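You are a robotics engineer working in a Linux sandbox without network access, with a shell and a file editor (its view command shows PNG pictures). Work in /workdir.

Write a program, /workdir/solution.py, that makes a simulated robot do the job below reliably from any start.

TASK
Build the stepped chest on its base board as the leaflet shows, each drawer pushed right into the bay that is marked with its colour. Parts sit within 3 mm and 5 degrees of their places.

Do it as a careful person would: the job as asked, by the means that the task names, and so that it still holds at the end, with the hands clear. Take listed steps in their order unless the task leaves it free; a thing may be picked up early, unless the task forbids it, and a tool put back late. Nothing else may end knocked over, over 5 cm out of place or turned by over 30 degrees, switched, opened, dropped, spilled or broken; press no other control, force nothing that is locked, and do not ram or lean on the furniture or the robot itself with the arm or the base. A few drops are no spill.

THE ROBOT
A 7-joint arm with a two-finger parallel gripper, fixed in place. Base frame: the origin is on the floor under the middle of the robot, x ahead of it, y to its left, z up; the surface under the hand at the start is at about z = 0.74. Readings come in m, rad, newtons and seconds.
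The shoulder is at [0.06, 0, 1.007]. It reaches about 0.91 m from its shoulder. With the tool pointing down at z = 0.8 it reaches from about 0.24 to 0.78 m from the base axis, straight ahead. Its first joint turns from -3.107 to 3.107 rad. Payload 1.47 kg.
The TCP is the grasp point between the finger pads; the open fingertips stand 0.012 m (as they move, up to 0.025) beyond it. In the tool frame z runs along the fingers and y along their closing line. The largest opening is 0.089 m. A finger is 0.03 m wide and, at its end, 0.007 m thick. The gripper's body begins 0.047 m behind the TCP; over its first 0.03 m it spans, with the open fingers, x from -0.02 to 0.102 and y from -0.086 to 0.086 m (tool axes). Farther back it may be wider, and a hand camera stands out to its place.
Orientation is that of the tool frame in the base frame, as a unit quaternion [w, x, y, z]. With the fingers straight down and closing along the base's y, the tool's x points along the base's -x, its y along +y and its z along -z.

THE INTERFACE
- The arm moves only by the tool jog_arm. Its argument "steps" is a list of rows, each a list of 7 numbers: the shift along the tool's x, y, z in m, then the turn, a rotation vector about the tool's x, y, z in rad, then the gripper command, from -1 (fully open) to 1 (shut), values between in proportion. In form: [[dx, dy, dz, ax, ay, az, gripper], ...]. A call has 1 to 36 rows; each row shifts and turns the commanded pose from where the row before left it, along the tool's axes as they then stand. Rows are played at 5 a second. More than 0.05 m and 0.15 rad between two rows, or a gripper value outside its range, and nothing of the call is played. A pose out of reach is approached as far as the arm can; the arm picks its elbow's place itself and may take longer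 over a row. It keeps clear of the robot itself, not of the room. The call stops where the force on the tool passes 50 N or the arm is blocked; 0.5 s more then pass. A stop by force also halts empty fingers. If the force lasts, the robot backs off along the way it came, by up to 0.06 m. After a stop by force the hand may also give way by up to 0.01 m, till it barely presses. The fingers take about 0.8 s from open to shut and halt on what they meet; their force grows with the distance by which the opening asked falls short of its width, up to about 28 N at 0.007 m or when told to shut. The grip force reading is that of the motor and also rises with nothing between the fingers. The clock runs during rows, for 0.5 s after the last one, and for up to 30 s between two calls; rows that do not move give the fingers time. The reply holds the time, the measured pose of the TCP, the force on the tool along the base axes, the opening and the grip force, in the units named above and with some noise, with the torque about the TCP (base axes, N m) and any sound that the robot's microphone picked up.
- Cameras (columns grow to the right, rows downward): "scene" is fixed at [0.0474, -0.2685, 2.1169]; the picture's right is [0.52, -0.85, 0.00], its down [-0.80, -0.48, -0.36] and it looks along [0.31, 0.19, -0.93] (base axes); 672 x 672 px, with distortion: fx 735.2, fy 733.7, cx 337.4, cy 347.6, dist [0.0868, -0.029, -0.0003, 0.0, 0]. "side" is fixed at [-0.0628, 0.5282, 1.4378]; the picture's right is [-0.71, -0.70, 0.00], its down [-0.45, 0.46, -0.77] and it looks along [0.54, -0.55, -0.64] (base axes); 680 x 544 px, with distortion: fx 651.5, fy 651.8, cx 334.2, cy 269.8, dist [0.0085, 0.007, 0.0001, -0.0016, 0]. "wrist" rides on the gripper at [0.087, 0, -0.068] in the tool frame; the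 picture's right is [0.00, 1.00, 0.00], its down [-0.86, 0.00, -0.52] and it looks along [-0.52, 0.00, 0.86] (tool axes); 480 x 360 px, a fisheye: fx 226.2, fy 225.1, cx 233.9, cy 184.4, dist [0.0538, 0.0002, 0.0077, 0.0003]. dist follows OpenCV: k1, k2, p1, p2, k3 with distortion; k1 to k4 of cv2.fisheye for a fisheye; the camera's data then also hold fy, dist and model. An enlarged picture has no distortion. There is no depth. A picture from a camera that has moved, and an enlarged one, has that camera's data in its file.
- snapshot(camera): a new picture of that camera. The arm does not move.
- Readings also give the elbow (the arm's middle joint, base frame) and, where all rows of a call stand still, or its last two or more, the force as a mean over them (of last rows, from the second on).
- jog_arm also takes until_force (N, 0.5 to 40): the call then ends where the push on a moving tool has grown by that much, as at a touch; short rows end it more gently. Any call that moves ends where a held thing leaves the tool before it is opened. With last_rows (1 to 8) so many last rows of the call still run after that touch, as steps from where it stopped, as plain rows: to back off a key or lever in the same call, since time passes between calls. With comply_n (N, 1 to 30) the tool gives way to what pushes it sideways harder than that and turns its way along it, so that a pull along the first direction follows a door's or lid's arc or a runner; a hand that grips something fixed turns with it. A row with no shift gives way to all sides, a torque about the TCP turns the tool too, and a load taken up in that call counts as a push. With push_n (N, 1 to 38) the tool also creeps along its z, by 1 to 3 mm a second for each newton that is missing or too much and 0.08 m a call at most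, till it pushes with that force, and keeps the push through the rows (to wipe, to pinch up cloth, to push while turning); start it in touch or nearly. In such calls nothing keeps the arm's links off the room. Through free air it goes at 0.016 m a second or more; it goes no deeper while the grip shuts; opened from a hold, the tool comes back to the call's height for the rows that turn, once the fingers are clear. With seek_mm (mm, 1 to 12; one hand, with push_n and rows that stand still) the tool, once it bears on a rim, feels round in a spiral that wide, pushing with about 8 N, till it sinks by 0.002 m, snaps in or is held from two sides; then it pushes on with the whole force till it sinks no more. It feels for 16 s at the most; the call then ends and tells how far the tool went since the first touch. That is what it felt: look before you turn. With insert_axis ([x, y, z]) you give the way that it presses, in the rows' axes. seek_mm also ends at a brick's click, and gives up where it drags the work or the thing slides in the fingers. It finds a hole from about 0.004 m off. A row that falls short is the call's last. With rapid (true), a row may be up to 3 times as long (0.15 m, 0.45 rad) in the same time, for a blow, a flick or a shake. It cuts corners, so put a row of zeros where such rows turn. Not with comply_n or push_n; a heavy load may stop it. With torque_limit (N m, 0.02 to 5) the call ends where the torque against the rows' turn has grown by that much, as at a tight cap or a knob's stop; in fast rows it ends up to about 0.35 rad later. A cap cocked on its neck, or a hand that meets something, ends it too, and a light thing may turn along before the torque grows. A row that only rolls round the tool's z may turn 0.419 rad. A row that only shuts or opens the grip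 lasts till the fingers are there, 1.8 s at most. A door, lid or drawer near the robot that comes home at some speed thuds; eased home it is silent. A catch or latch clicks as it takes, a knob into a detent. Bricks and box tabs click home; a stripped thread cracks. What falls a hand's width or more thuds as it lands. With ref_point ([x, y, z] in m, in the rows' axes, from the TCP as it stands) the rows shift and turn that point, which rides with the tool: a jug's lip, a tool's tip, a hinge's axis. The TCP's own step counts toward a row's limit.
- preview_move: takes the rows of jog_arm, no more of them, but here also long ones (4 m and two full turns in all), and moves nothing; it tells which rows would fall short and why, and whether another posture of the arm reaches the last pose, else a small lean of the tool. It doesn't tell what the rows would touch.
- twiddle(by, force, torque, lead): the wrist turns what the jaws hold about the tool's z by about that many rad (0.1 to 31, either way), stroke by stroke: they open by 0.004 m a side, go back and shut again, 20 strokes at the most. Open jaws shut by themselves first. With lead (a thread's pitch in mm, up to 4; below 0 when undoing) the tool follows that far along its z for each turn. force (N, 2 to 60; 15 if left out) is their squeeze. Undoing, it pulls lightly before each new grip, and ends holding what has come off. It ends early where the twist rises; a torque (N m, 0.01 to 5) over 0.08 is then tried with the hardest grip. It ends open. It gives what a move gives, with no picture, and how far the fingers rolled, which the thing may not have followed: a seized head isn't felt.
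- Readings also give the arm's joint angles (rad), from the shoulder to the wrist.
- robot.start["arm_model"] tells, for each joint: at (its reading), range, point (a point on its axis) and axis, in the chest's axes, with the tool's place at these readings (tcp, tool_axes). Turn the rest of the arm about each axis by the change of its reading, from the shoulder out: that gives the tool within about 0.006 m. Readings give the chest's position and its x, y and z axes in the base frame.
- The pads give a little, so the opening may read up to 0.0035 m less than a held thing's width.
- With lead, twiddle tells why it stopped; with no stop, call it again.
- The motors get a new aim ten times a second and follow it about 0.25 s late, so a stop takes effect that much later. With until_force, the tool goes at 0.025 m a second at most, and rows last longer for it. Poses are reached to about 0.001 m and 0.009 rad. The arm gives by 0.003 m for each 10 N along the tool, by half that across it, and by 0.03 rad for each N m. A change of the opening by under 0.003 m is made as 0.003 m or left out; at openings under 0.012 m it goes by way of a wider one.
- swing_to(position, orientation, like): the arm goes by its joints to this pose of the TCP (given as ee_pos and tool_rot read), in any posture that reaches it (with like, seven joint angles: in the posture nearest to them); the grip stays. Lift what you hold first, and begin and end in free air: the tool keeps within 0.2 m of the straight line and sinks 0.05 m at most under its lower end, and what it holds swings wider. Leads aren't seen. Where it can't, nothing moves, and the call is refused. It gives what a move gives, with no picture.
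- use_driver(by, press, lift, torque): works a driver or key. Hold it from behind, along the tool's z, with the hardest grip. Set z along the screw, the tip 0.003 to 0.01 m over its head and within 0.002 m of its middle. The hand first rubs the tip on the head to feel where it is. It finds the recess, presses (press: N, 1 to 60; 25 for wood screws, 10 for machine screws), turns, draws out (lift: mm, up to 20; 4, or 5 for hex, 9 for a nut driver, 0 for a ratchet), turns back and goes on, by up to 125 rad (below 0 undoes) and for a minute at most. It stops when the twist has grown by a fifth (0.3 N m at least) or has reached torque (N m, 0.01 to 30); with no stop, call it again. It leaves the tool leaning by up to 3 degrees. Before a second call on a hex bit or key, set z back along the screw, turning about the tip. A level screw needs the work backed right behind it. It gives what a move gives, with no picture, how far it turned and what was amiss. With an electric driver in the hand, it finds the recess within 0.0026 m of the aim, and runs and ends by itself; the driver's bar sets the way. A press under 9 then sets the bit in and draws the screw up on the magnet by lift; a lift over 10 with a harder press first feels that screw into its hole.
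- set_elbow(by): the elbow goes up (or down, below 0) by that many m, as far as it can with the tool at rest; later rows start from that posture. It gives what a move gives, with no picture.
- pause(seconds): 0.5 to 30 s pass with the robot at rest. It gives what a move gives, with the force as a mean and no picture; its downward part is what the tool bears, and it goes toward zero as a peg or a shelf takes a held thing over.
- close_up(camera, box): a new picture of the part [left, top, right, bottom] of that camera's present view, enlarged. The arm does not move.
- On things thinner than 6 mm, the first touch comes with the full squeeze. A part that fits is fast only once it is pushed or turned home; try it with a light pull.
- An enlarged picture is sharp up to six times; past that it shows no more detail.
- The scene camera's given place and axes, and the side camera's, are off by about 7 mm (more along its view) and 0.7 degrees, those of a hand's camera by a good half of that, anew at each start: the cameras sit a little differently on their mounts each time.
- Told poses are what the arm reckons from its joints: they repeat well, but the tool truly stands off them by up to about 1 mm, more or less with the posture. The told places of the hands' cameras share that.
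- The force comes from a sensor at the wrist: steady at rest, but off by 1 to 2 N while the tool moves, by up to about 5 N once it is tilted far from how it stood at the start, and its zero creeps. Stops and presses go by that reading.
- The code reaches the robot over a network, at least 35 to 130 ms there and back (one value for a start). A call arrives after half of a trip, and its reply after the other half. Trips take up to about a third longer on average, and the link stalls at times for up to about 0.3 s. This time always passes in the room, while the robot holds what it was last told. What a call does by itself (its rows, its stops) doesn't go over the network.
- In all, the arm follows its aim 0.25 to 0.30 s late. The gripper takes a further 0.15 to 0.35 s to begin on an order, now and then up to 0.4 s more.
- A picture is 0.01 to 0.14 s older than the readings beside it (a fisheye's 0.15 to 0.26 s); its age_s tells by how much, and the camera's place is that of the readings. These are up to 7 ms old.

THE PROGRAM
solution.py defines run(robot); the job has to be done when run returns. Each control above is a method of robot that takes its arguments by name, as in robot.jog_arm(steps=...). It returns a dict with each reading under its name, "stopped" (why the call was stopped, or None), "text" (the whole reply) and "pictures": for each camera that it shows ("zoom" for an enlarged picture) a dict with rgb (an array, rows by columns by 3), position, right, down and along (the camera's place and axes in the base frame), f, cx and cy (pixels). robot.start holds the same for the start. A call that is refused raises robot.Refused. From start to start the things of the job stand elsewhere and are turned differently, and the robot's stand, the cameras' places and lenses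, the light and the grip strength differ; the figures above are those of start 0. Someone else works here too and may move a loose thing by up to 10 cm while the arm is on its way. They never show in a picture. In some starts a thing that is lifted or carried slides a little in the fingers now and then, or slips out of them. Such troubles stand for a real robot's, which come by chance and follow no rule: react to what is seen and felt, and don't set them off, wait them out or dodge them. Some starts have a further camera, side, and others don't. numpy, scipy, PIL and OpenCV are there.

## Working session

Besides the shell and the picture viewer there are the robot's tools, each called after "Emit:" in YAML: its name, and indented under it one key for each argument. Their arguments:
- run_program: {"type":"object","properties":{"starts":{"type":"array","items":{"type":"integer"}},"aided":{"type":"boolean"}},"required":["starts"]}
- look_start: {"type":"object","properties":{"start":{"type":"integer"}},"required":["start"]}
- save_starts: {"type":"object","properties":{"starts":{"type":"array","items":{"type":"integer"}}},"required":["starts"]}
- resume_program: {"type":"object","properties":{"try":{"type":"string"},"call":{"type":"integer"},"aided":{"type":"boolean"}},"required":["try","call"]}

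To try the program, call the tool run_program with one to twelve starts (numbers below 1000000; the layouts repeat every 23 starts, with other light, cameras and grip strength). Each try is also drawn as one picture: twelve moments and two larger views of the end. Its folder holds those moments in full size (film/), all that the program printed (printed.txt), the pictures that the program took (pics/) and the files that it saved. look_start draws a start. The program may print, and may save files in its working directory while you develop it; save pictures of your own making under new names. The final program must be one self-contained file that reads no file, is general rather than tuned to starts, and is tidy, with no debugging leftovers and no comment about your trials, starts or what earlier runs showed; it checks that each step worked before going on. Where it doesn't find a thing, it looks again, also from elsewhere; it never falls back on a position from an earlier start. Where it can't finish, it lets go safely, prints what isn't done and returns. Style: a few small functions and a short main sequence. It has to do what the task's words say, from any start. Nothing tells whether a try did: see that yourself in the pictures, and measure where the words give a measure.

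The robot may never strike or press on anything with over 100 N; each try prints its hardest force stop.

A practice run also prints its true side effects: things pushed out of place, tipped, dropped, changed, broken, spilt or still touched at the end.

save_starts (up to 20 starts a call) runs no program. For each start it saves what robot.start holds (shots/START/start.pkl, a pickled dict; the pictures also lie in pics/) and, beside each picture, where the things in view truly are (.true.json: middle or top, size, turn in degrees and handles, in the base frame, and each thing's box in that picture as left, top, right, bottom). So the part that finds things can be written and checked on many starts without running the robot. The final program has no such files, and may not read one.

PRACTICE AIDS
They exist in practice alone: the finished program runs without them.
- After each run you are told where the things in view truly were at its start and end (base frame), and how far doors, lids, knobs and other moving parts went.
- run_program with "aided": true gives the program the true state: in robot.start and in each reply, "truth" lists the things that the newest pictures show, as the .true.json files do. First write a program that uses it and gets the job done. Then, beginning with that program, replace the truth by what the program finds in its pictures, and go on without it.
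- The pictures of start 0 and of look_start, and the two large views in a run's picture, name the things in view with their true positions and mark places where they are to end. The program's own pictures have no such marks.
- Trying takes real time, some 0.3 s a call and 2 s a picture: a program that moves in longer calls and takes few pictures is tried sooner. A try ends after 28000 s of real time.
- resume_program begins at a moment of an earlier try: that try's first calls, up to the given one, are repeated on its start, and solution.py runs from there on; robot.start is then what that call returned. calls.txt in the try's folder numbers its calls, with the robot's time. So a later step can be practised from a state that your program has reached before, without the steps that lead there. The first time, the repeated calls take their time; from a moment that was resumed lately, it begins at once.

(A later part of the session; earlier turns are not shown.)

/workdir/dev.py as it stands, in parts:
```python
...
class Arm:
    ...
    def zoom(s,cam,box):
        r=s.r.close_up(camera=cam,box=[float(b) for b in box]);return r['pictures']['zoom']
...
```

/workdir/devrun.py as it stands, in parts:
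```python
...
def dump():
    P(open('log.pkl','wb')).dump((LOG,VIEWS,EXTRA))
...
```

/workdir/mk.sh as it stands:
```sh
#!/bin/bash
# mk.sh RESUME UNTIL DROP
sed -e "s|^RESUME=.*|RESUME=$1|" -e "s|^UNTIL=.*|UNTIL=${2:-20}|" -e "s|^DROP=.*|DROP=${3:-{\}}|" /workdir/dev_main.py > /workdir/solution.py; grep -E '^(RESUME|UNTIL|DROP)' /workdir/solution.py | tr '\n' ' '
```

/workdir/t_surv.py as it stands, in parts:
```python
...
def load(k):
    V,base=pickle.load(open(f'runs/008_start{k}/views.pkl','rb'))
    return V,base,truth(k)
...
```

View /tmp/m.png

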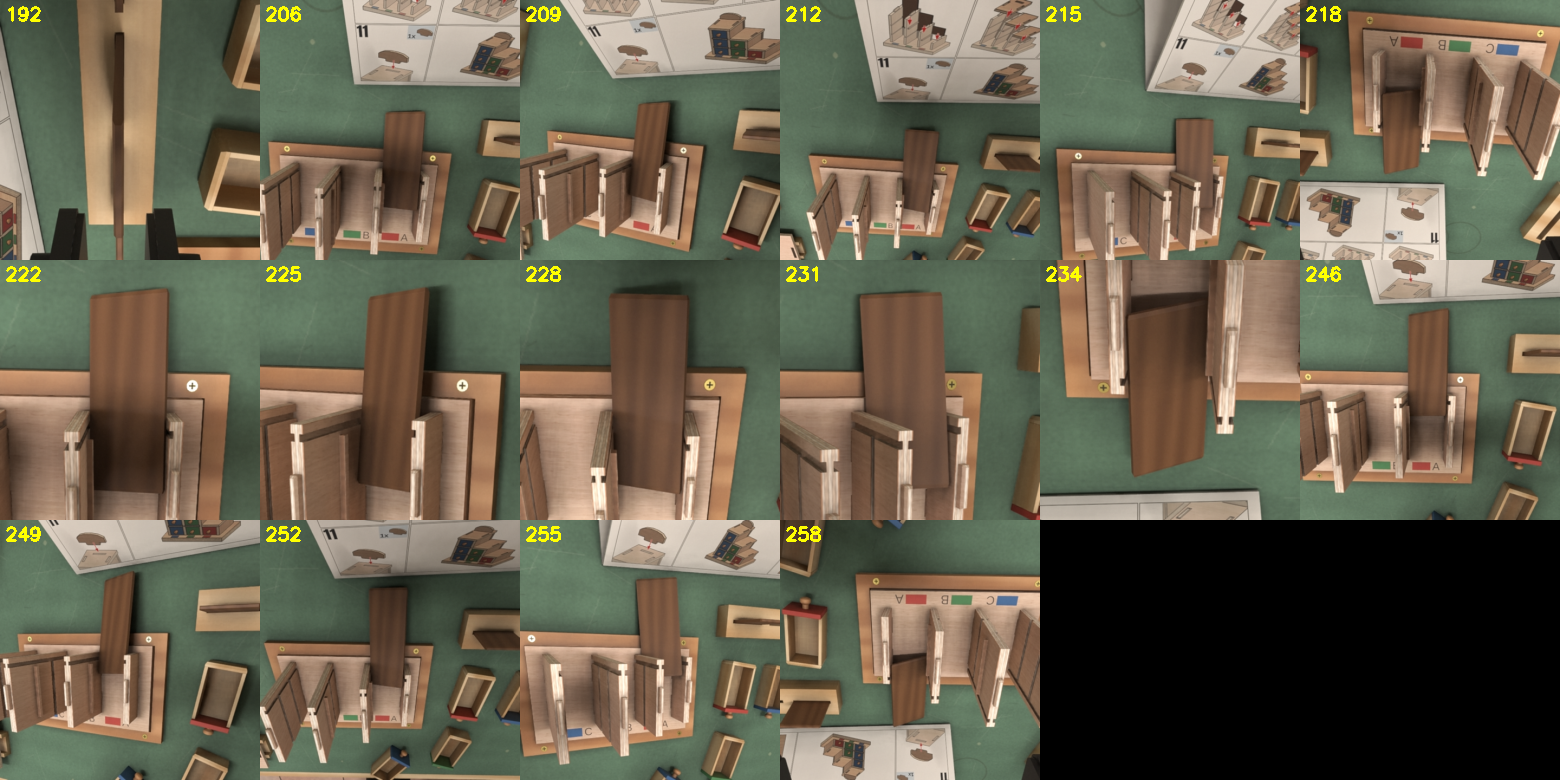

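```bash
cd /workdir; cp final.py cand_089.py; ./mk.sh "'086_start79/cpc!'" 5; sed -i 's/^UNTIL=.*/UNTIL=5;devrun.CAP[0]=400/' solution.py; sed -n 176,200p runs/086_start79/calls.txt | awk '{printf "%s:%s ",$1,$4}'
```

```text
RESUME='086_start79/cpc!' UNTIL=5 DROP={} 176:close_up 177:swing_to 178:jog_arm 179:close_up 180:swing_to 181:jog_arm 182:close_up 183:swing_to 184:jog_arm 185:close_up 186:swing_to 187:jog_arm 188:close_up 189:swing_to 190:jog_arm 191:close_up 192:swing_to 193:jog_arm 194:close_up 195:swing_to 196:jog_arm 197:close_up 198:swing_to 199:jog_arm 200:close_up 
```

Emit:
resume_program:
  try: "086_start79"
  call: 197

```text
start 79: the program ran to its end; ended at 590 s after 139 calls; force stops 0; side effects: none; picture: runs/089_start79/film.png
truly, at the start (base frame, m): tall end upright middle [0.741, 0.358, 0.819], turned -110.0 degrees; tall inner upright middle [0.707, 0.262, 0.819], turned -110.0 degrees; medium upright middle [0.758, 0.404, 0.797], turned -110.0 degrees; short upright middle [0.725, 0.311, 0.775], turned -110.0 degrees; tall back panel middle [0.61, -0.2, 0.807], turned -90.0 degrees; medium back panel middle [0.61, -0.13, 0.787], turned -90.0 degrees; short back panel middle [0.61, -0.27, 0.775], turned -90.0 degrees; wide top board middle [0.378, 0.487, 0.764], turned -90.0 degrees; narrow top board middle [0.379, 0.384, 0.764], turned -90.0 degrees; narrow top board middle [0.379, 0.291, 0.764], turned -90.0 degrees; crest strip middle [0.61, -0.34, 0.77], turned -90.0 degrees; blue chest drawer middle [0.497, -0.213, 0.758], turned -99.0 degrees; shelf board middle [0.499, 0.487, 0.763], turned -90.0 degrees; blue chest drawer middle [0.342, -0.001, 0.758], turned 54.0 degrees; shelf board middle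 [0.499, 0.402, 0.763], turned -90.0 degrees; blue chest drawer middle [0.395, -0.346, 0.758], turned 79.0 degrees
truly, at the end (base frame, m): tall end upright middle [0.516, 0.156, 0.819], turned -90.0 degrees; tall inner upright middle [0.516, 0.097, 0.819], turned -90.0 degrees; medium upright middle [0.516, 0.04, 0.797], turned -90.0 degrees; short upright middle [0.516, -0.015, 0.775], turned -90.0 degrees; tall back panel middle [0.552, 0.128, 0.821], turned 90.0 degrees; medium back panel middle [0.61, -0.13, 0.787], turned -90.0 degrees; short back panel middle [0.61, -0.27, 0.775], turned -90.0 degrees; wide top board middle [0.378, 0.487, 0.764], turned -90.0 degrees; narrow top board middle [0.379, 0.384, 0.764], turned -90.0 degrees; narrow top board middle [0.379, 0.291, 0.764], turned -90.0 degrees; crest strip middle [0.61, -0.34, 0.77], turned -90.0 degrees; blue chest drawer middle [0.497, -0.213, 0.758], turned -99.0 degrees; shelf board middle [0.499, 0.487, 0.763], turned -90.0 degrees; blue chest drawer middle [0.342, -0.001, 0.758], turned 54.0 degrees; shelf board middle [0.499, 0.402, 0.763], turned -90.0 degrees; blue chest drawer middle [0.395, -0.346, 0.758], turned 79.0 degrees
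built 5 |  [] cpu 38
```

```bash
cd /workdir; cut -c1-600 runs/089_start79/dbg.txt; cp cand_089.py solution.py; cp cand_089.py fallback_090.py; grep -c DEBUG solution.py
```

```text
hunt0 0.81 exam 0.87 0.89 0.87 0.89 0.87 0.87 [57. 58. 12.] [-0.39, -0.91, 0.17] 
  restage w52 lean 0.56 0.37 to [ 300. -130.   -4.] [ 0. -1.  0.] @32 tall back 0.66 way [12 16 24] 7 248 -1.6 c34h40long held 0.80 held 0.81 exam 0.77 0.76 0.77 0.76 0.82 0.57 [ 300. -131.  -15.] [0.0, -1.0, 0.01] flat 0.89 
  restage w52 lean 0.40 1.17 to [270.  95.  49.] [-0. -0.  1.] @72 tall back 0.63 c14h60 held 0.99 
    G [0. 0. 0.] held 0.86 left 2.2 exam 0.81 0.82 0.81 0.83 0.82 0.29 [270.  96.  50.] [-0.0, 0.02, 1.0] tall back 0.83 c22h80 held 0.99 held 0.99 left 2.0 ok 0.82 0.6 ok 1.00 0.6  cp5@139 v28
cpu 38
0
```

Emit:
run_program:
  starts: [75,84,85,87,88,89,90,92,93,94,109,114]

```text
start 75: the program ran to its end; ended at 2261 s after 1329 calls; force stops 0; side effects: none; picture: runs/090_start75/film.png
truly, at the start (base frame, m): tall end upright middle [0.665, 0.326, 0.819], turned -88.0 degrees; tall inner upright middle [0.669, 0.224, 0.819], turned -88.0 degrees; medium upright middle [0.663, 0.374, 0.797], turned -88.0 degrees; short upright middle [0.667, 0.276, 0.775], turned -88.0 degrees; tall back panel middle [0.656, -0.316, 0.807], turned -94.0 degrees; medium back panel middle [0.661, -0.246, 0.787], turned -94.0 degrees; short back panel middle [0.651, -0.386, 0.775], turned -94.0 degrees; wide top board middle [0.408, 0.421, 0.764], turned -88.0 degrees; narrow top board middle [0.411, 0.317, 0.764], turned -88.0 degrees; narrow top board middle [0.415, 0.225, 0.764], turned -88.0 degrees; crest strip middle [0.647, -0.456, 0.77], turned -94.0 degrees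; blue chest drawer middle [0.541, -0.318, 0.758], turned -90.0 degrees; shelf board middle [0.518, 0.378, 0.763], turned -80.0 degrees; blue chest drawer middle [0.411, -0.175, 0.758], turned 135.0 degrees; shelf board middle [0.533, 0.294, 0.763], turned -80.0 degrees; blue chest drawer middle [0.445, -0.474, 0.758], turned 18.0 degrees
truly, at the end (base frame, m): tall end upright middle [0.566, 0.056, 0.819], turned -90.0 degrees; tall inner upright middle [0.566, -0.003, 0.819], turned -90.0 degrees; medium upright middle [0.566, -0.06, 0.797], turned -90.0 degrees; short upright middle [0.566, -0.115, 0.775], turned -90.0 degrees; tall back panel middle [0.603, 0.028, 0.821], turned -90.0 degrees; medium back panel middle [0.603, -0.029, 0.799], turned -90.0 degrees; short back panel middle [0.603, -0.087, 0.777], turned -90.0 degrees; wide top board middle [0.566, 0.028, 0.888], turned -90.0 degrees; narrow top board middle [0.566, -0.035, 0.844], turned -91.0 degrees; narrow top board middle [0.566, -0.092, 0.8], turned -90.0 degrees; crest strip middle [0.595, 0.028, 0.9], turned -90.0 degrees; blue chest drawer middle [0.555, 0.028, 0.776], turned -90.0 degrees; shelf board middle [0.561, 0.028, 0.799], turned -90.0 degrees; blue chest drawer middle [0.555, 0.028, 0.864], turned -90.0 degrees; shelf board middle [0.561, 0.028, 0.843], turned -90.0 degrees; blue chest drawer middle [0.555, 0.028, 0.82], turned -90.0 degrees
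Stopped: the wide top board could not be found.
Not done: wide top board

start 84: the program ran to its end; ended at 1464 s after 823 calls; force stops 0; side effects: none; picture: runs/090_start84/film.png
truly, at the start (base frame, m): tall end upright middle [0.6, 0.242, 0.819], turned -74.0 degrees; tall inner upright middle [0.629, 0.144, 0.819], turned -74.0 degrees; medium upright middle [0.587, 0.288, 0.797], turned -74.0 degrees; short upright middle [0.614, 0.194, 0.775], turned -74.0 degrees; tall back panel middle [0.575, -0.383, 0.807], turned -90.0 degrees; medium back panel middle [0.575, -0.313, 0.787], turned -90.0 degrees; short back panel middle [0.575, -0.453, 0.775], turned -90.0 degrees; wide top board middle [0.301, 0.212, 0.764], turned -90.0 degrees; narrow top board middle [0.302, 0.109, 0.764], turned -90.0 degrees; narrow top board middle [0.302, 0.016, 0.764], turned -90.0 degrees; crest strip middle [0.575, -0.523, 0.77], turned -90.0 degrees; blue chest drawer middle [0.451, -0.371, 0.758], turned -92.0 degrees; shelf board middle [0.458, 0.301, 0.763], turned -93.0 degrees; blue chest drawer middle [0.32, -0.283, 0.758], turned -99.0 degrees; shelf board middle [0.453, 0.216, 0.763], turned -93.0 degrees; blue chest drawer middle [0.35, -0.446, 0.758], turned -83.0 degrees
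truly, at the end (base frame, m): tall end upright middle [0.466, 0.006, 0.819], turned -90.0 degrees; tall inner upright middle [0.466, -0.053, 0.819], turned -90.0 degrees; medium upright middle [0.466, -0.11, 0.797], turned -90.0 degrees; short upright middle [0.466, -0.165, 0.775], turned -90.0 degrees; tall back panel middle [0.503, -0.023, 0.821], turned -90.0 degrees; medium back panel middle [0.503, -0.08, 0.799], turned -90.0 degrees; short back panel middle [0.503, -0.137, 0.777], turned -90.0 degrees; wide top board middle [0.466, -0.023, 0.888], turned -90.0 degrees; narrow top board middle [0.466, -0.142, 0.8], turned -90.0 degrees; narrow top board middle [0.466, -0.085, 0.844], turned -90.0 degrees; crest strip middle [0.495, -0.023, 0.9], turned -90.0 degrees; blue chest drawer middle [0.455, -0.023, 0.776], turned -90.0 degrees; shelf board middle [0.46, -0.023, 0.843], turned -90.0 degrees; blue chest drawer middle [0.455, -0.023, 0.82], turned -90.0 degrees; shelf board middle [0.461, -0.023, 0.799], turned -90.0 degrees; blue chest drawer middle [0.455, -0.023, 0.864], turned -90.0 degrees
Trouble with the left bay drawer: it is not where it was.

start 85: the program ran to its end; ended at 1429 s after 792 calls; force stops 0; side effects: none; picture: runs/090_start85/film.png
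truly, at the start (base frame, m): tall end upright middle [0.716, 0.047, 0.819], turned -77.0 degrees; tall inner upright middle [0.739, -0.052, 0.819], turned -77.0 degrees; medium upright middle [0.704, 0.094, 0.797], turned -77.0 degrees; short upright middle [0.727, -0.001, 0.775], turned -77.0 degrees; tall back panel middle [0.666, -0.437, 0.807], turned -88.0 degrees; medium back panel middle [0.664, -0.367, 0.787], turned -88.0 degrees; short back panel middle [0.668, -0.507, 0.775], turned -88.0 degrees; wide top board middle [0.408, 0.15, 0.764], turned -83.0 degrees; narrow top board middle [0.42, 0.047, 0.764], turned -83.0 degrees; narrow top board middle [0.431, -0.045, 0.764], turned -83.0 degrees; crest strip middle [0.669, -0.577, 0.77], turned -88.0 degrees; blue chest drawer middle [0.556, -0.42, 0.758], turned -98.0 degrees; shelf board middle [0.529, 0.272, 0.763], turned -91.0 degrees; blue chest drawer middle [0.422, -0.32, 0.758], turned -169.0 degrees; shelf board middle [0.527, 0.187, 0.763], turned -91.0 degrees; blue chest drawer middle [0.434, -0.545, 0.758], turned -84.0 degrees
truly, at the end (base frame, m): tall end upright middle [0.566, -0.044, 0.819], turned -90.0 degrees; tall inner upright middle [0.566, -0.103, 0.819], turned -90.0 degrees; medium upright middle [0.566, -0.16, 0.797], turned -90.0 degrees; short upright middle [0.566, -0.215, 0.775], turned -90.0 degrees; tall back panel middle [0.603, -0.072, 0.821], turned 90.0 degrees; medium back panel middle [0.603, -0.129, 0.799], turned 90.0 degrees; short back panel middle [0.603, -0.187, 0.777], turned 90.0 degrees; wide top board middle [0.566, -0.072, 0.888], turned -90.0 degrees; narrow top board middle [0.566, -0.192, 0.8], turned -90.0 degrees; narrow top board middle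 [0.566, -0.135, 0.844], turned -90.0 degrees; crest strip middle [0.594, -0.072, 0.9], turned -90.0 degrees; blue chest drawer middle [0.554, -0.073, 0.776], turned -90.0 degrees; shelf board middle [0.562, -0.072, 0.843], turned -90.0 degrees; blue chest drawer middle [0.555, -0.072, 0.82], turned -89.0 degrees; shelf board middle [0.562, -0.129, 0.799], turned -90.0 degrees; blue chest drawer middle [0.555, -0.072, 0.864], turned -90.0 degrees

start 87: the program ran to its end; ended at 1395 s after 762 calls; force stops 0; side effects: none; picture: runs/090_start87/film.png
truly, at the start (base frame, m): tall end upright middle [0.725, 0.239, 0.819], turned -78.0 degrees; tall inner upright middle [0.746, 0.14, 0.819], turned -78.0 degrees; medium upright middle [0.715, 0.286, 0.797], turned -78.0 degrees; short upright middle [0.735, 0.191, 0.775], turned -78.0 degrees; tall back panel middle [0.674, -0.286, 0.807], turned -86.0 degrees; medium back panel middle [0.669, -0.216, 0.787], turned -86.0 degrees; short back panel middle [0.679, -0.355, 0.775], turned -86.0 degrees; wide top board middle [0.405, 0.311, 0.764], turned -90.0 degrees; narrow top board middle [0.405, 0.208, 0.764], turned -90.0 degrees; narrow top board middle [0.405, 0.115, 0.764], turned -90.0 degrees; crest strip middle [0.685, -0.425, 0.77], turned -86.0 degrees; blue chest drawer middle [0.565, -0.297, 0.758], turned 57.0 degrees; shelf board middle [0.559, 0.335, 0.763], turned -97.0 degrees; blue chest drawer middle [0.426, -0.237, 0.758], turned -96.0 degrees; shelf board middle [0.548, 0.251, 0.763], turned -97.0 degrees; blue chest drawer middle [0.443, -0.466, 0.758], turned -35.0 degrees
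truly, at the end (base frame, m): tall end upright middle [0.566, 0.056, 0.819], turned -90.0 degrees; tall inner upright middle [0.566, -0.003, 0.819], turned -90.0 degrees; medium upright middle [0.566, -0.06, 0.797], turned -90.0 degrees; short upright middle [0.565, -0.115, 0.775], turned -90.0 degrees; tall back panel middle [0.603, 0.028, 0.821], turned -90.0 degrees; medium back panel middle [0.603, -0.03, 0.799], turned -90.0 degrees; short back panel middle [0.603, -0.087, 0.777], turned 90.0 degrees; wide top board middle [0.566, 0.027, 0.888], turned -90.0 degrees; narrow top board middle [0.566, -0.035, 0.844], turned -91.0 degrees; narrow top board middle [0.565, -0.092, 0.8], turned -90.0 degrees; crest strip middle [0.595, 0.027, 0.9], turned -90.0 degrees; blue chest drawer middle [0.554, 0.027, 0.82], turned -90.0 degrees; shelf board middle [0.561, -0.03, 0.799], turned -90.0 degrees; blue chest drawer middle [0.555, 0.028, 0.864], turned -90.0 degrees; shelf board middle [0.561, 0.027, 0.799], turned -90.0 degrees; blue chest drawer middle [0.555, 0.027, 0.776], turned -90.0 degrees
Trouble with the left bay drawer: it is not where it was.

start 88: the program ran to its end; ended at 1632 s after 939 calls; force stops 0; side effects: none; picture: runs/090_start88/film.png
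truly, at the start (base frame, m): tall end upright middle [0.692, 0.076, 0.819], turned -103.0 degrees; tall inner upright middle [0.67, -0.023, 0.819], turned -103.0 degrees; medium upright middle [0.703, 0.123, 0.797], turned -103.0 degrees; short upright middle [0.681, 0.027, 0.775], turned -103.0 degrees; tall back panel middle [0.557, -0.413, 0.807], turned -90.0 degrees; medium back panel middle [0.558, -0.343, 0.787], turned -90.0 degrees; short back panel middle [0.557, -0.483, 0.775], turned -90.0 degrees; wide top board middle [0.282, 0.29, 0.764], turned -80.0 degrees; narrow top board middle [0.3, 0.188, 0.764], turned -80.0 degrees; narrow top board middle [0.316, 0.096, 0.764], turned -80.0 degrees; crest strip middle [0.556, -0.553, 0.77], turned -90.0 degrees; blue chest drawer middle [0.453, -0.427, 0.758], turned -96.0 degrees; shelf board middle [0.552, 0.237, 0.763], turned -109.0 degrees; blue chest drawer middle [0.336, -0.348, 0.758], turned -93.0 degrees; shelf board middle [0.524, 0.156, 0.763], turned -109.0 degrees; blue chest drawer middle [0.336, -0.525, 0.758], turned 24.0 degrees
truly, at the end (base frame, m): tall end upright middle [0.466, -0.044, 0.819], turned -90.0 degrees; tall inner upright middle [0.466, -0.103, 0.819], turned -90.0 degrees; medium upright middle [0.466, -0.16, 0.797], turned -90.0 degrees; short upright middle [0.466, -0.215, 0.775], turned -90.0 degrees; tall back panel middle [0.503, -0.072, 0.821], turned -90.0 degrees; medium back panel middle [0.503, -0.129, 0.799], turned -90.0 degrees; short back panel middle [0.503, -0.187, 0.777], turned -90.0 degrees; wide top board middle [0.466, -0.073, 0.888], turned -90.0 degrees; narrow top board middle [0.466, -0.135, 0.844], turned -91.0 degrees; narrow top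 board middle [0.466, -0.192, 0.8], turned -90.0 degrees; crest strip middle [0.494, -0.073, 0.9], turned -90.0 degrees; blue chest drawer middle [0.455, -0.072, 0.82], turned -90.0 degrees; shelf board middle [0.461, -0.13, 0.799], turned -90.0 degrees; blue chest drawer middle [0.455, -0.072, 0.864], turned -90.0 degrees; shelf board middle [0.46, -0.073, 0.799], turned -90.0 degrees; blue chest drawer middle [0.455, -0.072, 0.776], turned -90.0 degrees
Trouble with the tall back panel: it slipped out of the fingers.
Trouble with the narrow top board: it slipped out of the fingers.

start 89: the program ran to its end; ended at 2289 s after 1359 calls; force stops 0; side effects: none; picture: runs/090_start89/film.png
truly, at the start (base frame, m): tall end upright middle [0.613, 0.32, 0.819], turned -74.0 degrees; tall inner upright middle [0.641, 0.222, 0.819], turned -74.0 degrees; medium upright middle [0.6, 0.366, 0.797], turned -74.0 degrees; short upright middle [0.627, 0.272, 0.775], turned -74.0 degrees; tall back panel middle [0.592, -0.28, 0.807], turned -90.0 degrees; medium back panel middle [0.593, -0.21, 0.787], turned -90.0 degrees; short back panel middle [0.592, -0.35, 0.775], turned -90.0 degrees; wide top board middle [0.323, 0.401, 0.764], turned -82.0 degrees; narrow top board middle [0.338, 0.298, 0.764], turned -82.0 degrees; narrow top board middle [0.351, 0.206, 0.764], turned -82.0 degrees; crest strip middle [0.592, -0.42, 0.77], turned -90.0 degrees; blue chest drawer middle [0.492, -0.291, 0.758], turned -91.0 degrees; shelf board middle [0.453, 0.391, 0.763], turned -82.0 degrees; blue chest drawer middle [0.368, -0.168, 0.758], turned 146.0 degrees; shelf board middle [0.465, 0.307, 0.763], turned -82.0 degrees; blue chest drawer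 middle [0.379, -0.353, 0.758], turned -70.0 degrees
truly, at the end (base frame, m): tall end upright middle [0.516, 0.105, 0.819], turned -90.0 degrees; tall inner upright middle [0.516, 0.046, 0.819], turned -90.0 degrees; medium upright middle [0.516, -0.011, 0.797], turned -90.0 degrees; short upright middle [0.516, -0.067, 0.775], turned -90.0 degrees; tall back panel middle [0.553, 0.076, 0.821], turned -90.0 degrees; medium back panel middle [0.553, 0.019, 0.799], turned -90.0 degrees; short back panel middle [0.552, -0.038, 0.777], turned -90.0 degrees; wide top board middle [0.516, 0.076, 0.888], turned -90.0 degrees; narrow top board middle [0.516, 0.014, 0.844], turned -90.0 degrees; narrow top board middle [0.515, -0.043, 0.8], turned -90.0 degrees; crest strip middle [0.543, 0.076, 0.9], turned -90.0 degrees; blue chest drawer middle [0.504, 0.076, 0.82], turned -90.0 degrees; shelf board middle [0.511, 0.019, 0.799], turned -90.0 degrees; blue chest drawer middle [0.505, 0.076, 0.864], turned -90.0 degrees; shelf board middle [0.511, 0.076, 0.799], turned -90.0 degrees; blue chest drawer middle [0.505, 0.076, 0.776], turned -90.0 degrees
Stopped: the wide top board could not be found.
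Not done: wide top board

start 90: the program ran to its end; ended at 2072 s after 1231 calls; force stops 0; side effects: none; picture: runs/090_start90/film.png
truly, at the start (base frame, m): tall end upright middle [0.695, 0.211, 0.819], turned -80.0 degrees; tall inner upright middle [0.712, 0.111, 0.819], turned -80.0 degrees; medium upright middle [0.687, 0.258, 0.797], turned -80.0 degrees; short upright middle [0.703, 0.162, 0.775], turned -80.0 degrees; tall back panel middle [0.685, -0.293, 0.807], turned -92.0 degrees; medium back panel middle [0.687, -0.223, 0.787], turned -92.0 degrees; short back panel middle [0.683, -0.363, 0.775], turned -92.0 degrees; wide top board middle [0.407, 0.299, 0.764], turned -100.0 degrees; narrow top board middle [0.39, 0.197, 0.764], turned -100.0 degrees; narrow top board middle [0.374, 0.105, 0.764], turned -100.0 degrees; crest strip middle [0.681, -0.433, 0.77], turned -92.0 degrees; blue chest drawer middle [0.576, -0.354, 0.758], turned -92.0 degrees; shelf board middle [0.548, 0.343, 0.763], turned -86.0 degrees; blue chest drawer middle [0.401, -0.194, 0.758], turned -59.0 degrees; shelf board middle [0.554, 0.258, 0.763], turned -86.0 degrees; blue chest drawer middle [0.434, -0.504, 0.758], turned -62.0 degrees
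truly, at the end (base frame, m): tall end upright middle [0.566, 0.006, 0.819], turned -90.0 degrees; tall inner upright middle [0.566, -0.053, 0.819], turned -90.0 degrees; medium upright middle [0.566, -0.11, 0.797], turned -90.0 degrees; short upright middle [0.566, -0.165, 0.775], turned -90.0 degrees; tall back panel middle [0.603, -0.022, 0.821], turned -90.0 degrees; medium back panel middle [0.603, -0.079, 0.799], turned -90.0 degrees; short back panel middle [0.603, -0.137, 0.777], turned 90.0 degrees; wide top board middle [0.566, -0.022, 0.888], turned -90.0 degrees; narrow top board middle [0.567, -0.085, 0.844], turned -91.0 degrees; narrow top board middle [0.566, -0.142, 0.8], turned -90.0 degrees; crest strip middle [0.594, -0.023, 0.9], turned -90.0 degrees; blue chest drawer middle [0.555, -0.022, 0.864], turned -90.0 degrees; shelf board middle [0.56, -0.023, 0.843], turned -90.0 degrees; blue chest drawer middle [0.555, -0.022, 0.82], turned -90.0 degrees; shelf board middle [0.562, -0.08, 0.799], turned -90.0 degrees; blue chest drawer middle [0.555, -0.023, 0.776], turned -90.0 degrees
Stopped: the wide top board could not be found.
Not done: wide top board

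start 92: the program ran to its end; ended at 1486 s after 839 calls; force stops 0; side effects: none; picture: runs/090_start92/film.png
truly, at the start (base frame, m): tall end upright middle [0.686, 0.182, 0.819], turned -61.0 degrees; tall inner upright middle [0.736, 0.093, 0.819], turned -61.0 degrees; medium upright middle [0.662, 0.224, 0.797], turned -61.0 degrees; short upright middle [0.711, 0.138, 0.775], turned -61.0 degrees; tall back panel middle [0.648, -0.281, 0.807], turned -90.0 degrees; medium back panel middle [0.648, -0.212, 0.787], turned -90.0 degrees; short back panel middle [0.647, -0.351, 0.775], turned -90.0 degrees; wide top board middle [0.335, 0.253, 0.764], turned -88.0 degrees; narrow top board middle [0.338, 0.15, 0.764], turned -88.0 degrees; narrow top board middle [0.341, 0.057, 0.764], turned -88.0 degrees; crest strip middle [0.647, -0.421, 0.77], turned -90.0 degrees; blue chest drawer middle [0.496, -0.339, 0.758], turned 99.0 degrees; shelf board middle [0.458, 0.334, 0.763], turned -68.0 degrees; blue chest drawer middle [0.347, -0.231, 0.758], turned -82.0 degrees; shelf board middle [0.49, 0.255, 0.763], turned -68.0 degrees; blue chest drawer middle [0.348, -0.447, 0.758], turned -79.0 degrees
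truly, at the end (base frame, m): tall end upright middle [0.516, 0.056, 0.819], turned -90.0 degrees; tall inner upright middle [0.516, -0.003, 0.819], turned -90.0 degrees; medium upright middle [0.516, -0.06, 0.797], turned -90.0 degrees; short upright middle [0.516, -0.115, 0.775], turned -90.0 degrees; tall back panel middle [0.553, 0.028, 0.821], turned -90.0 degrees; medium back panel middle [0.553, -0.029, 0.799], turned -90.0 degrees; short back panel middle [0.553, -0.087, 0.777], turned -90.0 degrees; wide top board middle [0.516, 0.028, 0.888], turned -90.0 degrees; narrow top board middle [0.516, -0.092, 0.8], turned -90.0 degrees; narrow top board middle [0.517, -0.035, 0.844], turned -90.0 degrees; crest strip middle [0.544, 0.028, 0.9], turned -90.0 degrees; blue chest drawer middle [0.505, 0.027, 0.82], turned -90.0 degrees; shelf board middle [0.51, 0.028, 0.843], turned -90.0 degrees; blue chest drawer middle [0.505, 0.027, 0.864], turned -90.0 degrees; shelf board middle [0.511, 0.028, 0.799], turned -90.0 degrees; blue chest drawer middle [0.505, 0.028, 0.776], turned -90.0 degrees
Trouble with the left bay drawer: it is not where it was.

start 93: the program ran to its end; ended at 1397 s after 792 calls; force stops 0; side effects: none; picture: runs/090_start93/film.png
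truly, at the start (base frame, m): tall end upright middle [0.748, 0.235, 0.819], turned -66.0 degrees; tall inner upright middle [0.789, 0.142, 0.819], turned -66.0 degrees; medium upright middle [0.729, 0.279, 0.797], turned -66.0 degrees; short upright middle [0.768, 0.189, 0.775], turned -66.0 degrees; tall back panel middle [0.712, -0.211, 0.807], turned -100.0 degrees; medium back panel middle [0.724, -0.142, 0.787], turned -100.0 degrees; short back panel middle [0.699, -0.28, 0.775], turned -100.0 degrees; wide top board middle [0.396, 0.358, 0.764], turned -89.0 degrees; narrow top board middle [0.398, 0.255, 0.764], turned -89.0 degrees; narrow top board middle [0.4, 0.162, 0.764], turned -89.0 degrees; crest strip middle [0.687, -0.348, 0.77], turned -100.0 degrees; blue chest drawer middle [0.54, -0.307, 0.758], turned -34.0 degrees; shelf board middle [0.555, 0.4, 0.763], turned -91.0 degrees; blue chest drawer middle [0.419, -0.243, 0.758], turned -92.0 degrees; shelf board middle [0.553, 0.315, 0.763], turned -91.0 degrees; blue chest drawer middle [0.403, -0.454, 0.758], turned -84.0 degrees
truly, at the end (base frame, m): tall end upright middle [0.566, 0.056, 0.819], turned -90.0 degrees; tall inner upright middle [0.566, -0.003, 0.819], turned -90.0 degrees; medium upright middle [0.566, -0.06, 0.797], turned -90.0 degrees; short upright middle [0.565, -0.115, 0.775], turned -90.0 degrees; tall back panel middle [0.603, 0.027, 0.821], turned -90.0 degrees; medium back panel middle [0.603, -0.029, 0.799], turned -90.0 degrees; short back panel middle [0.603, -0.087, 0.777], turned -90.0 degrees; wide top board middle [0.566, 0.027, 0.888], turned -90.0 degrees; narrow top board middle [0.566, -0.035, 0.844], turned -91.0 degrees; narrow top board middle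 [0.565, -0.093, 0.8], turned -90.0 degrees; crest strip middle [0.594, 0.028, 0.9], turned -90.0 degrees; blue chest drawer middle [0.555, 0.027, 0.82], turned -90.0 degrees; shelf board middle [0.561, 0.027, 0.843], turned -90.0 degrees; blue chest drawer middle [0.555, 0.027, 0.864], turned -90.0 degrees; shelf board middle [0.561, -0.03, 0.799], turned -90.0 degrees; blue chest drawer middle [0.555, 0.027, 0.776], turned -90.0 degrees

start 94: the program ran to its end; ended at 4434 s after 2780 calls; force stops 0; side effects: none; picture: runs/090_start94/film.png
truly, at the start (base frame, m): tall end upright middle [0.667, 0.249, 0.819], turned -71.0 degrees; tall inner upright middle [0.701, 0.153, 0.819], turned -71.0 degrees; medium upright middle [0.651, 0.294, 0.797], turned -71.0 degrees; short upright middle [0.683, 0.202, 0.775], turned -71.0 degrees; tall back panel middle [0.621, -0.237, 0.807], turned -85.0 degrees; medium back panel middle [0.615, -0.168, 0.787], turned -85.0 degrees; short back panel middle [0.628, -0.307, 0.775], turned -85.0 degrees; wide top board middle [0.323, 0.389, 0.764], turned -90.0 degrees; narrow top board middle [0.323, 0.285, 0.764], turned -90.0 degrees; narrow top board middle [0.324, 0.192, 0.764], turned -90.0 degrees; crest strip middle [0.634, -0.377, 0.77], turned -85.0 degrees; blue chest drawer middle [0.498, -0.231, 0.758], turned -109.0 degrees; shelf board middle [0.438, 0.476, 0.763], turned -65.0 degrees; blue chest drawer middle [0.355, -0.119, 0.758], turned -124.0 degrees; shelf board middle [0.474, 0.399, 0.763], turned -65.0 degrees; blue chest drawer middle [0.363, -0.325, 0.758], turned 57.0 degrees
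truly, at the end (base frame, m): tall end upright middle [0.516, 0.156, 0.819], turned -90.0 degrees; tall inner upright middle [0.516, 0.097, 0.819], turned -90.0 degrees; medium upright middle [0.516, 0.04, 0.797], turned -90.0 degrees; short upright middle [0.532, -0.045, 0.8], turned -151.0 degrees; tall back panel middle [0.621, -0.237, 0.807], turned -85.0 degrees; medium back panel middle [0.615, -0.168, 0.787], turned -85.0 degrees; short back panel middle [0.628, -0.307, 0.775], turned -85.0 degrees; wide top board middle [0.323, 0.389, 0.764], turned -90.0 degrees; narrow top board middle [0.323, 0.285, 0.764], turned -90.0 degrees; narrow top board middle [0.324, 0.192, 0.764], turned -90.0 degrees; crest strip middle [0.634, -0.377, 0.77], turned -85.0 degrees; blue chest drawer middle [0.498, -0.231, 0.758], turned -109.0 degrees; shelf board middle [0.438, 0.476, 0.763], turned -65.0 degrees; blue chest drawer middle [0.355, -0.119, 0.758], turned -124.0 degrees; shelf board middle [0.474, 0.399, 0.763], turned -65.0 degrees; blue chest drawer middle [0.363, -0.325, 0.758], turned 57.0 degrees
Trouble with the tall end upright: it slipped out of the fingers.
Trouble with the tall inner upright: it slipped out of the fingers.
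Trouble with the medium upright: it is not where it was.
Trouble with the medium upright: the fingers did not close on it.
Trouble with the medium upright: it did not go in.
Trouble with the medium upright: it did not go in.
Trouble with the medium upright: it did not go in.
Trouble with the medium upright: it did not go in.
Trouble with the medium upright: the arm fell short.
Trouble with the medium upright: the arm fell short.
Trouble with the short upright: it is not where it was.
Stopped: the short upright could not be found.
Not done: short upright, tall back panel, medium back panel, short back panel, narrow top board, narrow top board, wide top board, shelf board, shelf board, shelf board, left bay drawer, left bay drawer, left bay drawer, middle bay drawer, middle bay drawer, right bay drawer, crest strip

start 109: the program ran to its end; ended at 3888 s after 2331 calls; force stops 0; side effects: none; picture: runs/090_start109/film.png
truly, at the start (base frame, m): tall end upright middle [0.664, 0.311, 0.819], turned -68.0 degrees; tall inner upright middle [0.702, 0.216, 0.819], turned -68.0 degrees; medium upright middle [0.646, 0.356, 0.797], turned -68.0 degrees; short upright middle [0.683, 0.265, 0.775], turned -68.0 degrees; tall back panel middle [0.619, -0.276, 0.807], turned -92.0 degrees; medium back panel middle [0.621, -0.206, 0.787], turned -92.0 degrees; short back panel middle [0.616, -0.346, 0.775], turned -92.0 degrees; wide top board middle [0.337, 0.342, 0.764], turned -84.0 degrees; narrow top board middle [0.348, 0.239, 0.764], turned -84.0 degrees; narrow top board middle [0.358, 0.147, 0.764], turned -84.0 degrees; crest strip middle [0.614, -0.416, 0.77], turned -92.0 degrees; blue chest drawer middle [0.505, -0.277, 0.758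], turned -89.0 degrees; shelf board middle [0.482, 0.403, 0.763], turned -95.0 degrees; blue chest drawer middle [0.35, -0.119, 0.758], turned 121.0 degrees; shelf board middle [0.474, 0.318, 0.763], turned -95.0 degrees; blue chest drawer middle [0.372, -0.416, 0.758], turned -86.0 degrees
truly, at the end (base frame, m): tall end upright middle [0.516, 0.105, 0.819], turned -90.0 degrees; tall inner upright middle [0.516, 0.046, 0.819], turned -90.0 degrees; medium upright middle [0.516, -0.01, 0.797], turned -90.0 degrees; short upright middle [0.516, -0.066, 0.775], turned -90.0 degrees; tall back panel middle [0.553, 0.077, 0.821], turned -90.0 degrees; medium back panel middle [0.553, 0.02, 0.799], turned -90.0 degrees; short back panel middle [0.553, -0.037, 0.777], turned -90.0 degrees; wide top board middle [0.515, 0.077, 0.888], turned -90.0 degrees; narrow top board middle [0.516, 0.014, 0.844], turned -91.0 degrees; narrow top board middle [0.516, -0.043, 0.8], turned -89.0 degrees; crest strip middle [0.543, 0.076, 0.9], turned -90.0 degrees; blue chest drawer middle [0.504, 0.077, 0.82], turned -90.0 degrees; shelf board middle [0.511, 0.077, 0.799], turned -90.0 degrees; blue chest drawer middle [0.504, 0.077, 0.864], turned -90.0 degrees; shelf board middle [0.51, 0.077, 0.843], turned -90.0 degrees; blue chest drawer middle [0.504, 0.077, 0.776], turned -90.0 degrees
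The tall inner upright is not seen in its place.
Trouble with the left bay drawer: it did not go in.
Trouble with the right bay drawer: it is not where it was.
Stopped: the wide top board could not be found.
Not done: wide top board

start 114: the program ran to its end; ended at 1497 s after 852 calls; force stops 0; side effects: none; picture: runs/090_start114/film.png
truly, at the start (base frame, m): tall end upright middle [0.725, 0.121, 0.819], turned -61.0 degrees; tall inner upright middle [0.774, 0.032, 0.819], turned -61.0 degrees; medium upright middle [0.702, 0.163, 0.797], turned -61.0 degrees; short upright middle [0.749, 0.077, 0.775], turned -61.0 degrees; tall back panel middle [0.657, -0.42, 0.807], turned -96.0 degrees; medium back panel middle [0.664, -0.35, 0.787], turned -96.0 degrees; short back panel middle [0.65, -0.489, 0.775], turned -96.0 degrees; wide top board middle [0.392, 0.29, 0.764], turned -88.0 degrees; narrow top board middle [0.395, 0.186, 0.764], turned -88.0 degrees; narrow top board middle [0.398, 0.093, 0.764], turned -88.0 degrees; crest strip middle [0.643, -0.559, 0.77], turned -96.0 degrees; blue chest drawer middle [0.548, -0.436, 0.758], turned 98.0 degrees; shelf board middle [0.504, 0.28, 0.763], turned -90.0 degrees; blue chest drawer middle [0.437, -0.307, 0.758], turned -109.0 degrees; shelf board middle [0.504, 0.195, 0.763], turned -90.0 degrees; blue chest drawer middle [0.393, -0.498, 0.758], turned -86.0 degrees
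truly, at the end (base frame, m): tall end upright middle [0.566, -0.044, 0.819], turned -90.0 degrees; tall inner upright middle [0.566, -0.103, 0.819], turned -90.0 degrees; medium upright middle [0.566, -0.16, 0.797], turned -90.0 degrees; short upright middle [0.566, -0.215, 0.775], turned -90.0 degrees; tall back panel middle [0.603, -0.072, 0.821], turned 90.0 degrees; medium back panel middle [0.603, -0.129, 0.799], turned -90.0 degrees; short back panel middle [0.603, -0.186, 0.777], turned 90.0 degrees; wide top board middle [0.566, -0.072, 0.888], turned -90.0 degrees; narrow top board middle [0.566, -0.192, 0.8], turned -90.0 degrees; narrow top board middle [0.566, -0.135, 0.844], turned -90.0 degrees; crest strip middle [0.594, -0.073, 0.9], turned -89.0 degrees; blue chest drawer middle [0.555, -0.072, 0.864], turned -90.0 degrees; shelf board middle [0.561, -0.13, 0.799], turned -90.0 degrees; blue chest drawer middle [0.555, -0.072, 0.82], turned -90.0 degrees; shelf board middle [0.561, -0.072, 0.843], turned -90.0 degrees; blue chest drawer middle [0.554, -0.072, 0.776], turned -90.0 degrees
```

```bash
cd /workdir; mkdir -p old9; cp core.py vision.py hunt.py bench.py handling.py skills.py old9/; ls runs/090_start94/pics | grep zoom.png | wc -l; tail -1 runs/090_start94/calls.txt
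```

```text
924
2779 4433.9 s jog_arm
```

Emit:
save_starts:
  starts: [75,84,85,87,88,89,90,92,93,94,109,114]

```text
shots/75: start.pkl, pics/000_scene.true.json, pics/000_wrist.true.json, pics/000_side.true.json
shots/84: start.pkl, pics/000_scene.true.json, pics/000_wrist.true.json, pics/000_side.true.json
shots/85: start.pkl, pics/000_scene.true.json, pics/000_wrist.true.json, pics/000_side.true.json
shots/87: start.pkl, pics/000_scene.true.json, pics/000_wrist.true.json, pics/000_side.true.json
shots/88: start.pkl, pics/000_scene.true.json, pics/000_wrist.true.json, pics/000_side.true.json
shots/89: start.pkl, pics/000_scene.true.json, pics/000_wrist.true.json, pics/000_side.true.json
shots/90: start.pkl, pics/000_scene.true.json, pics/000_wrist.true.json, pics/000_side.true.json
shots/92: start.pkl, pics/000_scene.true.json, pics/000_wrist.true.json, pics/000_side.true.json
shots/93: start.pkl, pics/000_scene.true.json, pics/000_wrist.true.json, pics/000_side.true.json
shots/94: start.pkl, pics/000_scene.true.json, pics/000_wrist.true.json, pics/000_side.true.json
shots/109: start.pkl, pics/000_scene.true.json, pics/000_wrist.true.json, pics/000_side.true.json
shots/114: start.pkl, pics/000_scene.true.json, pics/000_wrist.true.json, pics/000_side.true.json
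```

View /workdir/runs/090_start94/film.png

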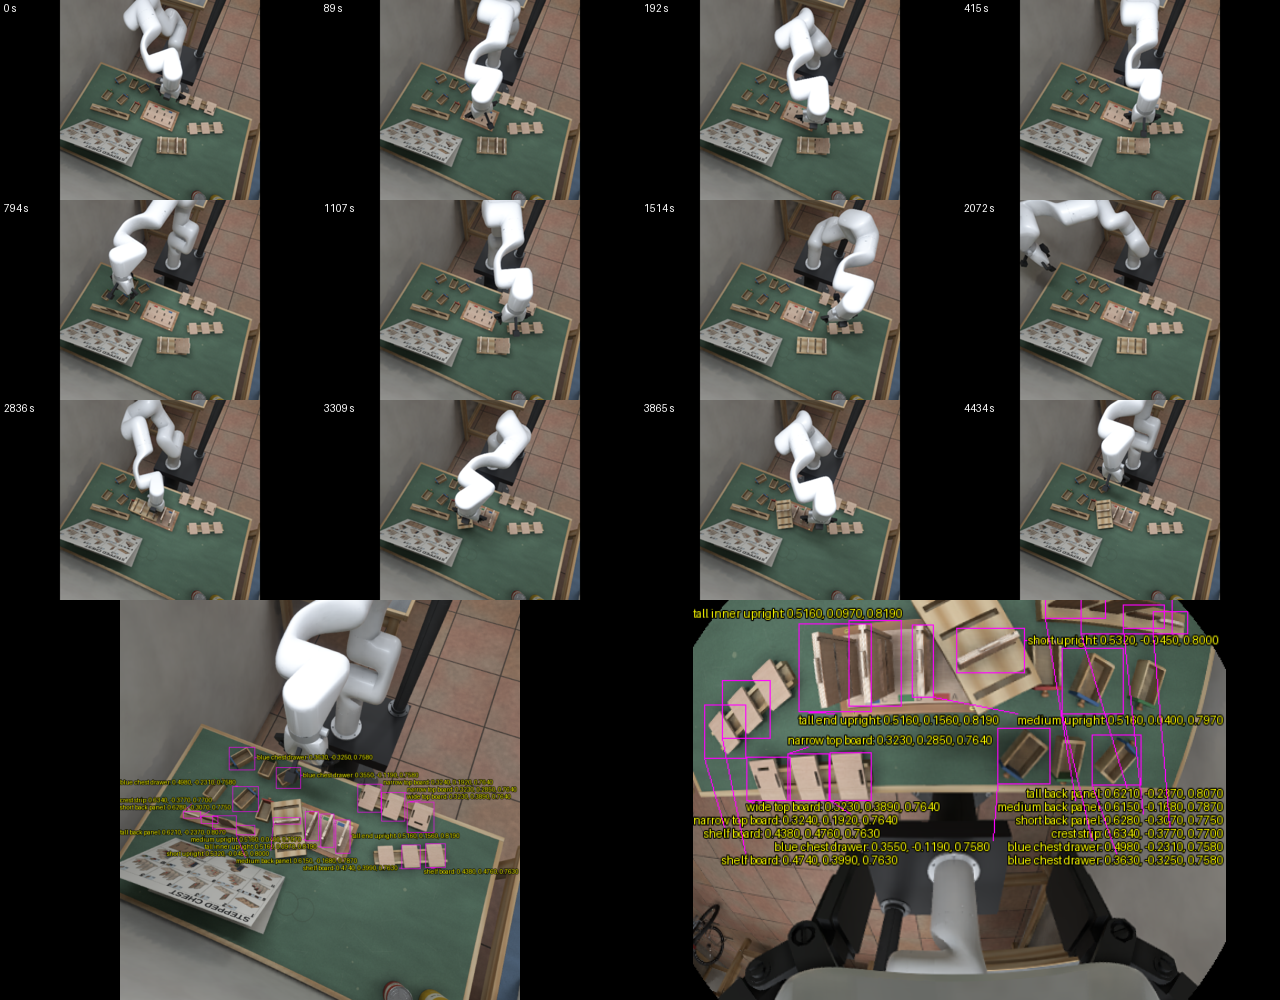

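```bash
cd /workdir; cat seq.py; cat > t103.py <<'EOF'
import sys,glob,re,json,numpy as np
run=sys.argv[1]
ns=sorted(int(re.findall(r'(\d+)_zoom',f)[0]) for f in glob.glob(f'/workdir/runs/{run}/pics/*zoom.png'))
calls=[l.split() for l in open(f'/workdir/runs/{run}/calls.txt') if 'close_up' in l]
out=[]
for n,c in zip(ns,calls):
    p=json.load(open(f'/workdir/runs/{run}/pics/{n:03d}_zoom.json'))
    if p['position'][2]<1.06: out.append((n,int(c[0]),float(c[1])))
print(len(ns),len(calls));print(' '.join(f'{n}/{c}/{t:.0f}' for n,c,t in out))
json.dump([o[0] for o in out],open('/tmp/low.json','w'))
EOF
python3 t103.py 090_start94
```

```text
"""seq.py RUN first last [cols size]: montage of zoom pictures with their numbers"""
import glob,cv2,numpy as np,re,sys
d,a,b=sys.argv[1],int(sys.argv[2]),int(sys.argv[3]);cols=int(sys.argv[4]) if len(sys.argv)>4 else 5;size=int(sys.argv[5]) if len(sys.argv)>5 else 300
n=lambda s:int(re.findall(r'(\d+)_zoom',s)[0])
fs=[f for f in sorted(glob.glob(f'runs/{d}/pics/*zoom.png'),key=n) if a<=n(f)<=b]
ims=[]
for f in fs:
    i=cv2.imread(f);s=size/max(i.shape[:2]);i=cv2.resize(i,None,fx=s,fy=s,interpolation=cv2.INTER_AREA);o=np.zeros((size,size,3),np.uint8);o[:i.shape[0],:i.shape[1]]=i
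    cv2.putText(o,str(n(f)),(5,20),0,.6,(0,255,255),2);ims.append(o)
while len(ims)%cols: ims.append(ims[0]*0)
cv2.imwrite('/tmp/m.png',np.vstack([np.hstack(ims[k:k+cols]) for k in range(0,len(ims),cols)]));print(len(fs))
924 924
8/6/12 10/8/16 13/10/21 15/12/24 18/14/28 20/16/32 23/18/36 97/81/120 779/724/1135 789/734/1149 790/735/1150 801/746/1162 825/769/1203 869/812/1284 878/820/1296 879/821/1297 882/824/1300 887/829/1309 892/834/1341 930/871/1420 1428/1361/2166 1438/1370/2182 1439/1371/2187 1442/1374/2190 1446/1378/2194 1447/1379/2200 1450/1382/2202 1454/1386/2211 1455/1387/2216 1458/1390/2219 1462/1394/2228 1463/1395/2233 1466/1398/2235 1470/1402/2244 1471/1403/2250 1474/1406/2252 1478/1410/2261 1479/1411/2267 1482/1414/2270 1486/1418/2278 1487/1419/2284 1490/1422/2286 1494/1426/2295 1495/1427/2301 1499/1430/2303 1503/1434/2312 1504/1435/2314 1507/1438/2316 1511/1442/2321 1512/1443/2322 1515/1446/2325 1519/1450/2330 1520/1451/2335 1523/1454/2337 1527/1458/2342 1528/1459/2343 1531/1462/2346 1536/1467/2356 1541/1472/2365 1542/1473/2369 1545/1476/2372 1549/1480/2380 1550/1481/2384 1553/1484/2387 1557/1488/2395 1558/1489/2399 1561/1492/2401 1565/1496/2409 1566/1497/2413 1569/1500/2415 1574/1504/2423 1575/1505/2428 1578/1508/2430 1582/1512/2438 1583/1513/2442 1586/1516/2445 1590/1520/2452 1591/1521/2454 1594/1524/2456 1598/1528/2464 1599/1529/2465 1602/1532/2467 1606/1536/2475 1607/1537/2479 1610/1540/2482 1614/1544/2489 1615/1545/2494 1618/1548/2496 1622/1552/2504 1623/1553/2509 1626/1556/2511 1630/1560/2520 1631/1561/2524 1634/1564/2526 1639/1569/2536 1644/1574/2545 1645/1575/2546 1648/1578/2548 1653/1582/2556 1654/1583/2558 1657/1586/2560 1661/1590/2568 1662/1591/2573 1665/1594/2575 1669/1598/2583 1670/1599/2584 1673/1602/2586 1677/1606/2594 1678/1607/2596 1681/1610/2598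 1685/1614/2606 1686/1615/2607 1689/1618/2609 1693/1622/2617 1694/1623/2618 1697/1626/2621 1701/1630/2629 1702/1631/2630 1705/1634/2632 1709/1638/2640 1710/1639/2645 1713/1642/2647 1717/1646/2656 1718/1647/2660 1721/1650/2663 1725/1654/2668 1726/1655/2672 1729/1658/2675 1733/1662/2683 1734/1663/2684 1737/1666/2687 1743/1671/2697 1747/1675/2701 1748/1676/2706 1751/1679/2709 1753/1681/2715 1756/1684/2722 1760/1688/2726 1761/1689/2728 1764/1692/2730 1768/1696/2738 1769/1697/2739 1772/1700/2741 1776/1704/2746 1777/1705/2747 1780/1708/2750 1784/1712/2754 1785/1713/2755 1788/1716/2757 1792/1720/2765 1793/1721/2770 1796/1724/2772 1800/1728/2777 1801/1729/2781 1804/1732/2784 1808/1736/2792 1809/1737/2796 1812/1740/2798 1816/1744/2803 1817/1745/2804 1820/1748/2807 1824/1752/2815 1825/1753/2816 1828/1756/2818 1832/1760/2823 1833/1761/2824 1836/1764/2826 1840/1768/2834 1841/1769/2836 1845/1772/2838 1850/1777/2848 1854/1781/2852 1855/1782/2854 1858/1785/2857 1863/1790/2862 1864/1791/2863 1867/1794/2866 1872/1799/2884 1873/1800/2885 1879/1806/2891 1903/1830/2934 1912/1839/2949 1913/1840/2950 1916/1843/2953 1918/1845/2956 1921/1848/2959 1923/1850/2962 1931/1858/2972 1932/1859/2973 1937/1864/2978 1943/1869/2986 1948/1874/2997
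```

```bash
cd /workdir; cat > pick.py <<'EOF'
"""pick.py RUN cols size n n n ...: montage of chosen zoom pictures"""
import cv2,numpy as np,sys,os
d,cols,size=sys.argv[1],int(sys.argv[2]),int(sys.argv[3]);ims=[]
for n in map(int,sys.argv[4:]):
    while not os.path.exists(f'runs/{d}/pics/{n:03d}_zoom.png'): n+=1
    i=cv2.imread(f'runs/{d}/pics/{n:03d}_zoom.png');s=size/max(i.shape[:2]);i=cv2.resize(i,None,fx=s,fy=s,interpolation=cv2.INTER_AREA);o=np.zeros((size,size,3),np.uint8);o[:i.shape[0],:i.shape[1]]=i
    cv2.putText(o,str(n),(5,20),0,.6,(0,255,255),2);ims.append(o)
while len(ims)%cols: ims.append(ims[0]*0)
cv2.imwrite('/tmp/m.png',np.vstack([np.hstack(ims[k:k+cols]) for k in range(0,len(ims),cols)]))
EOF
python3 pick.py 090_start94 6 260 97 110 125 140 300 740 760 775 779 789 801 825 840 869 892 905 930 945 1395 1410 1424 1428 1438 1439
```

```text
(no output)
```

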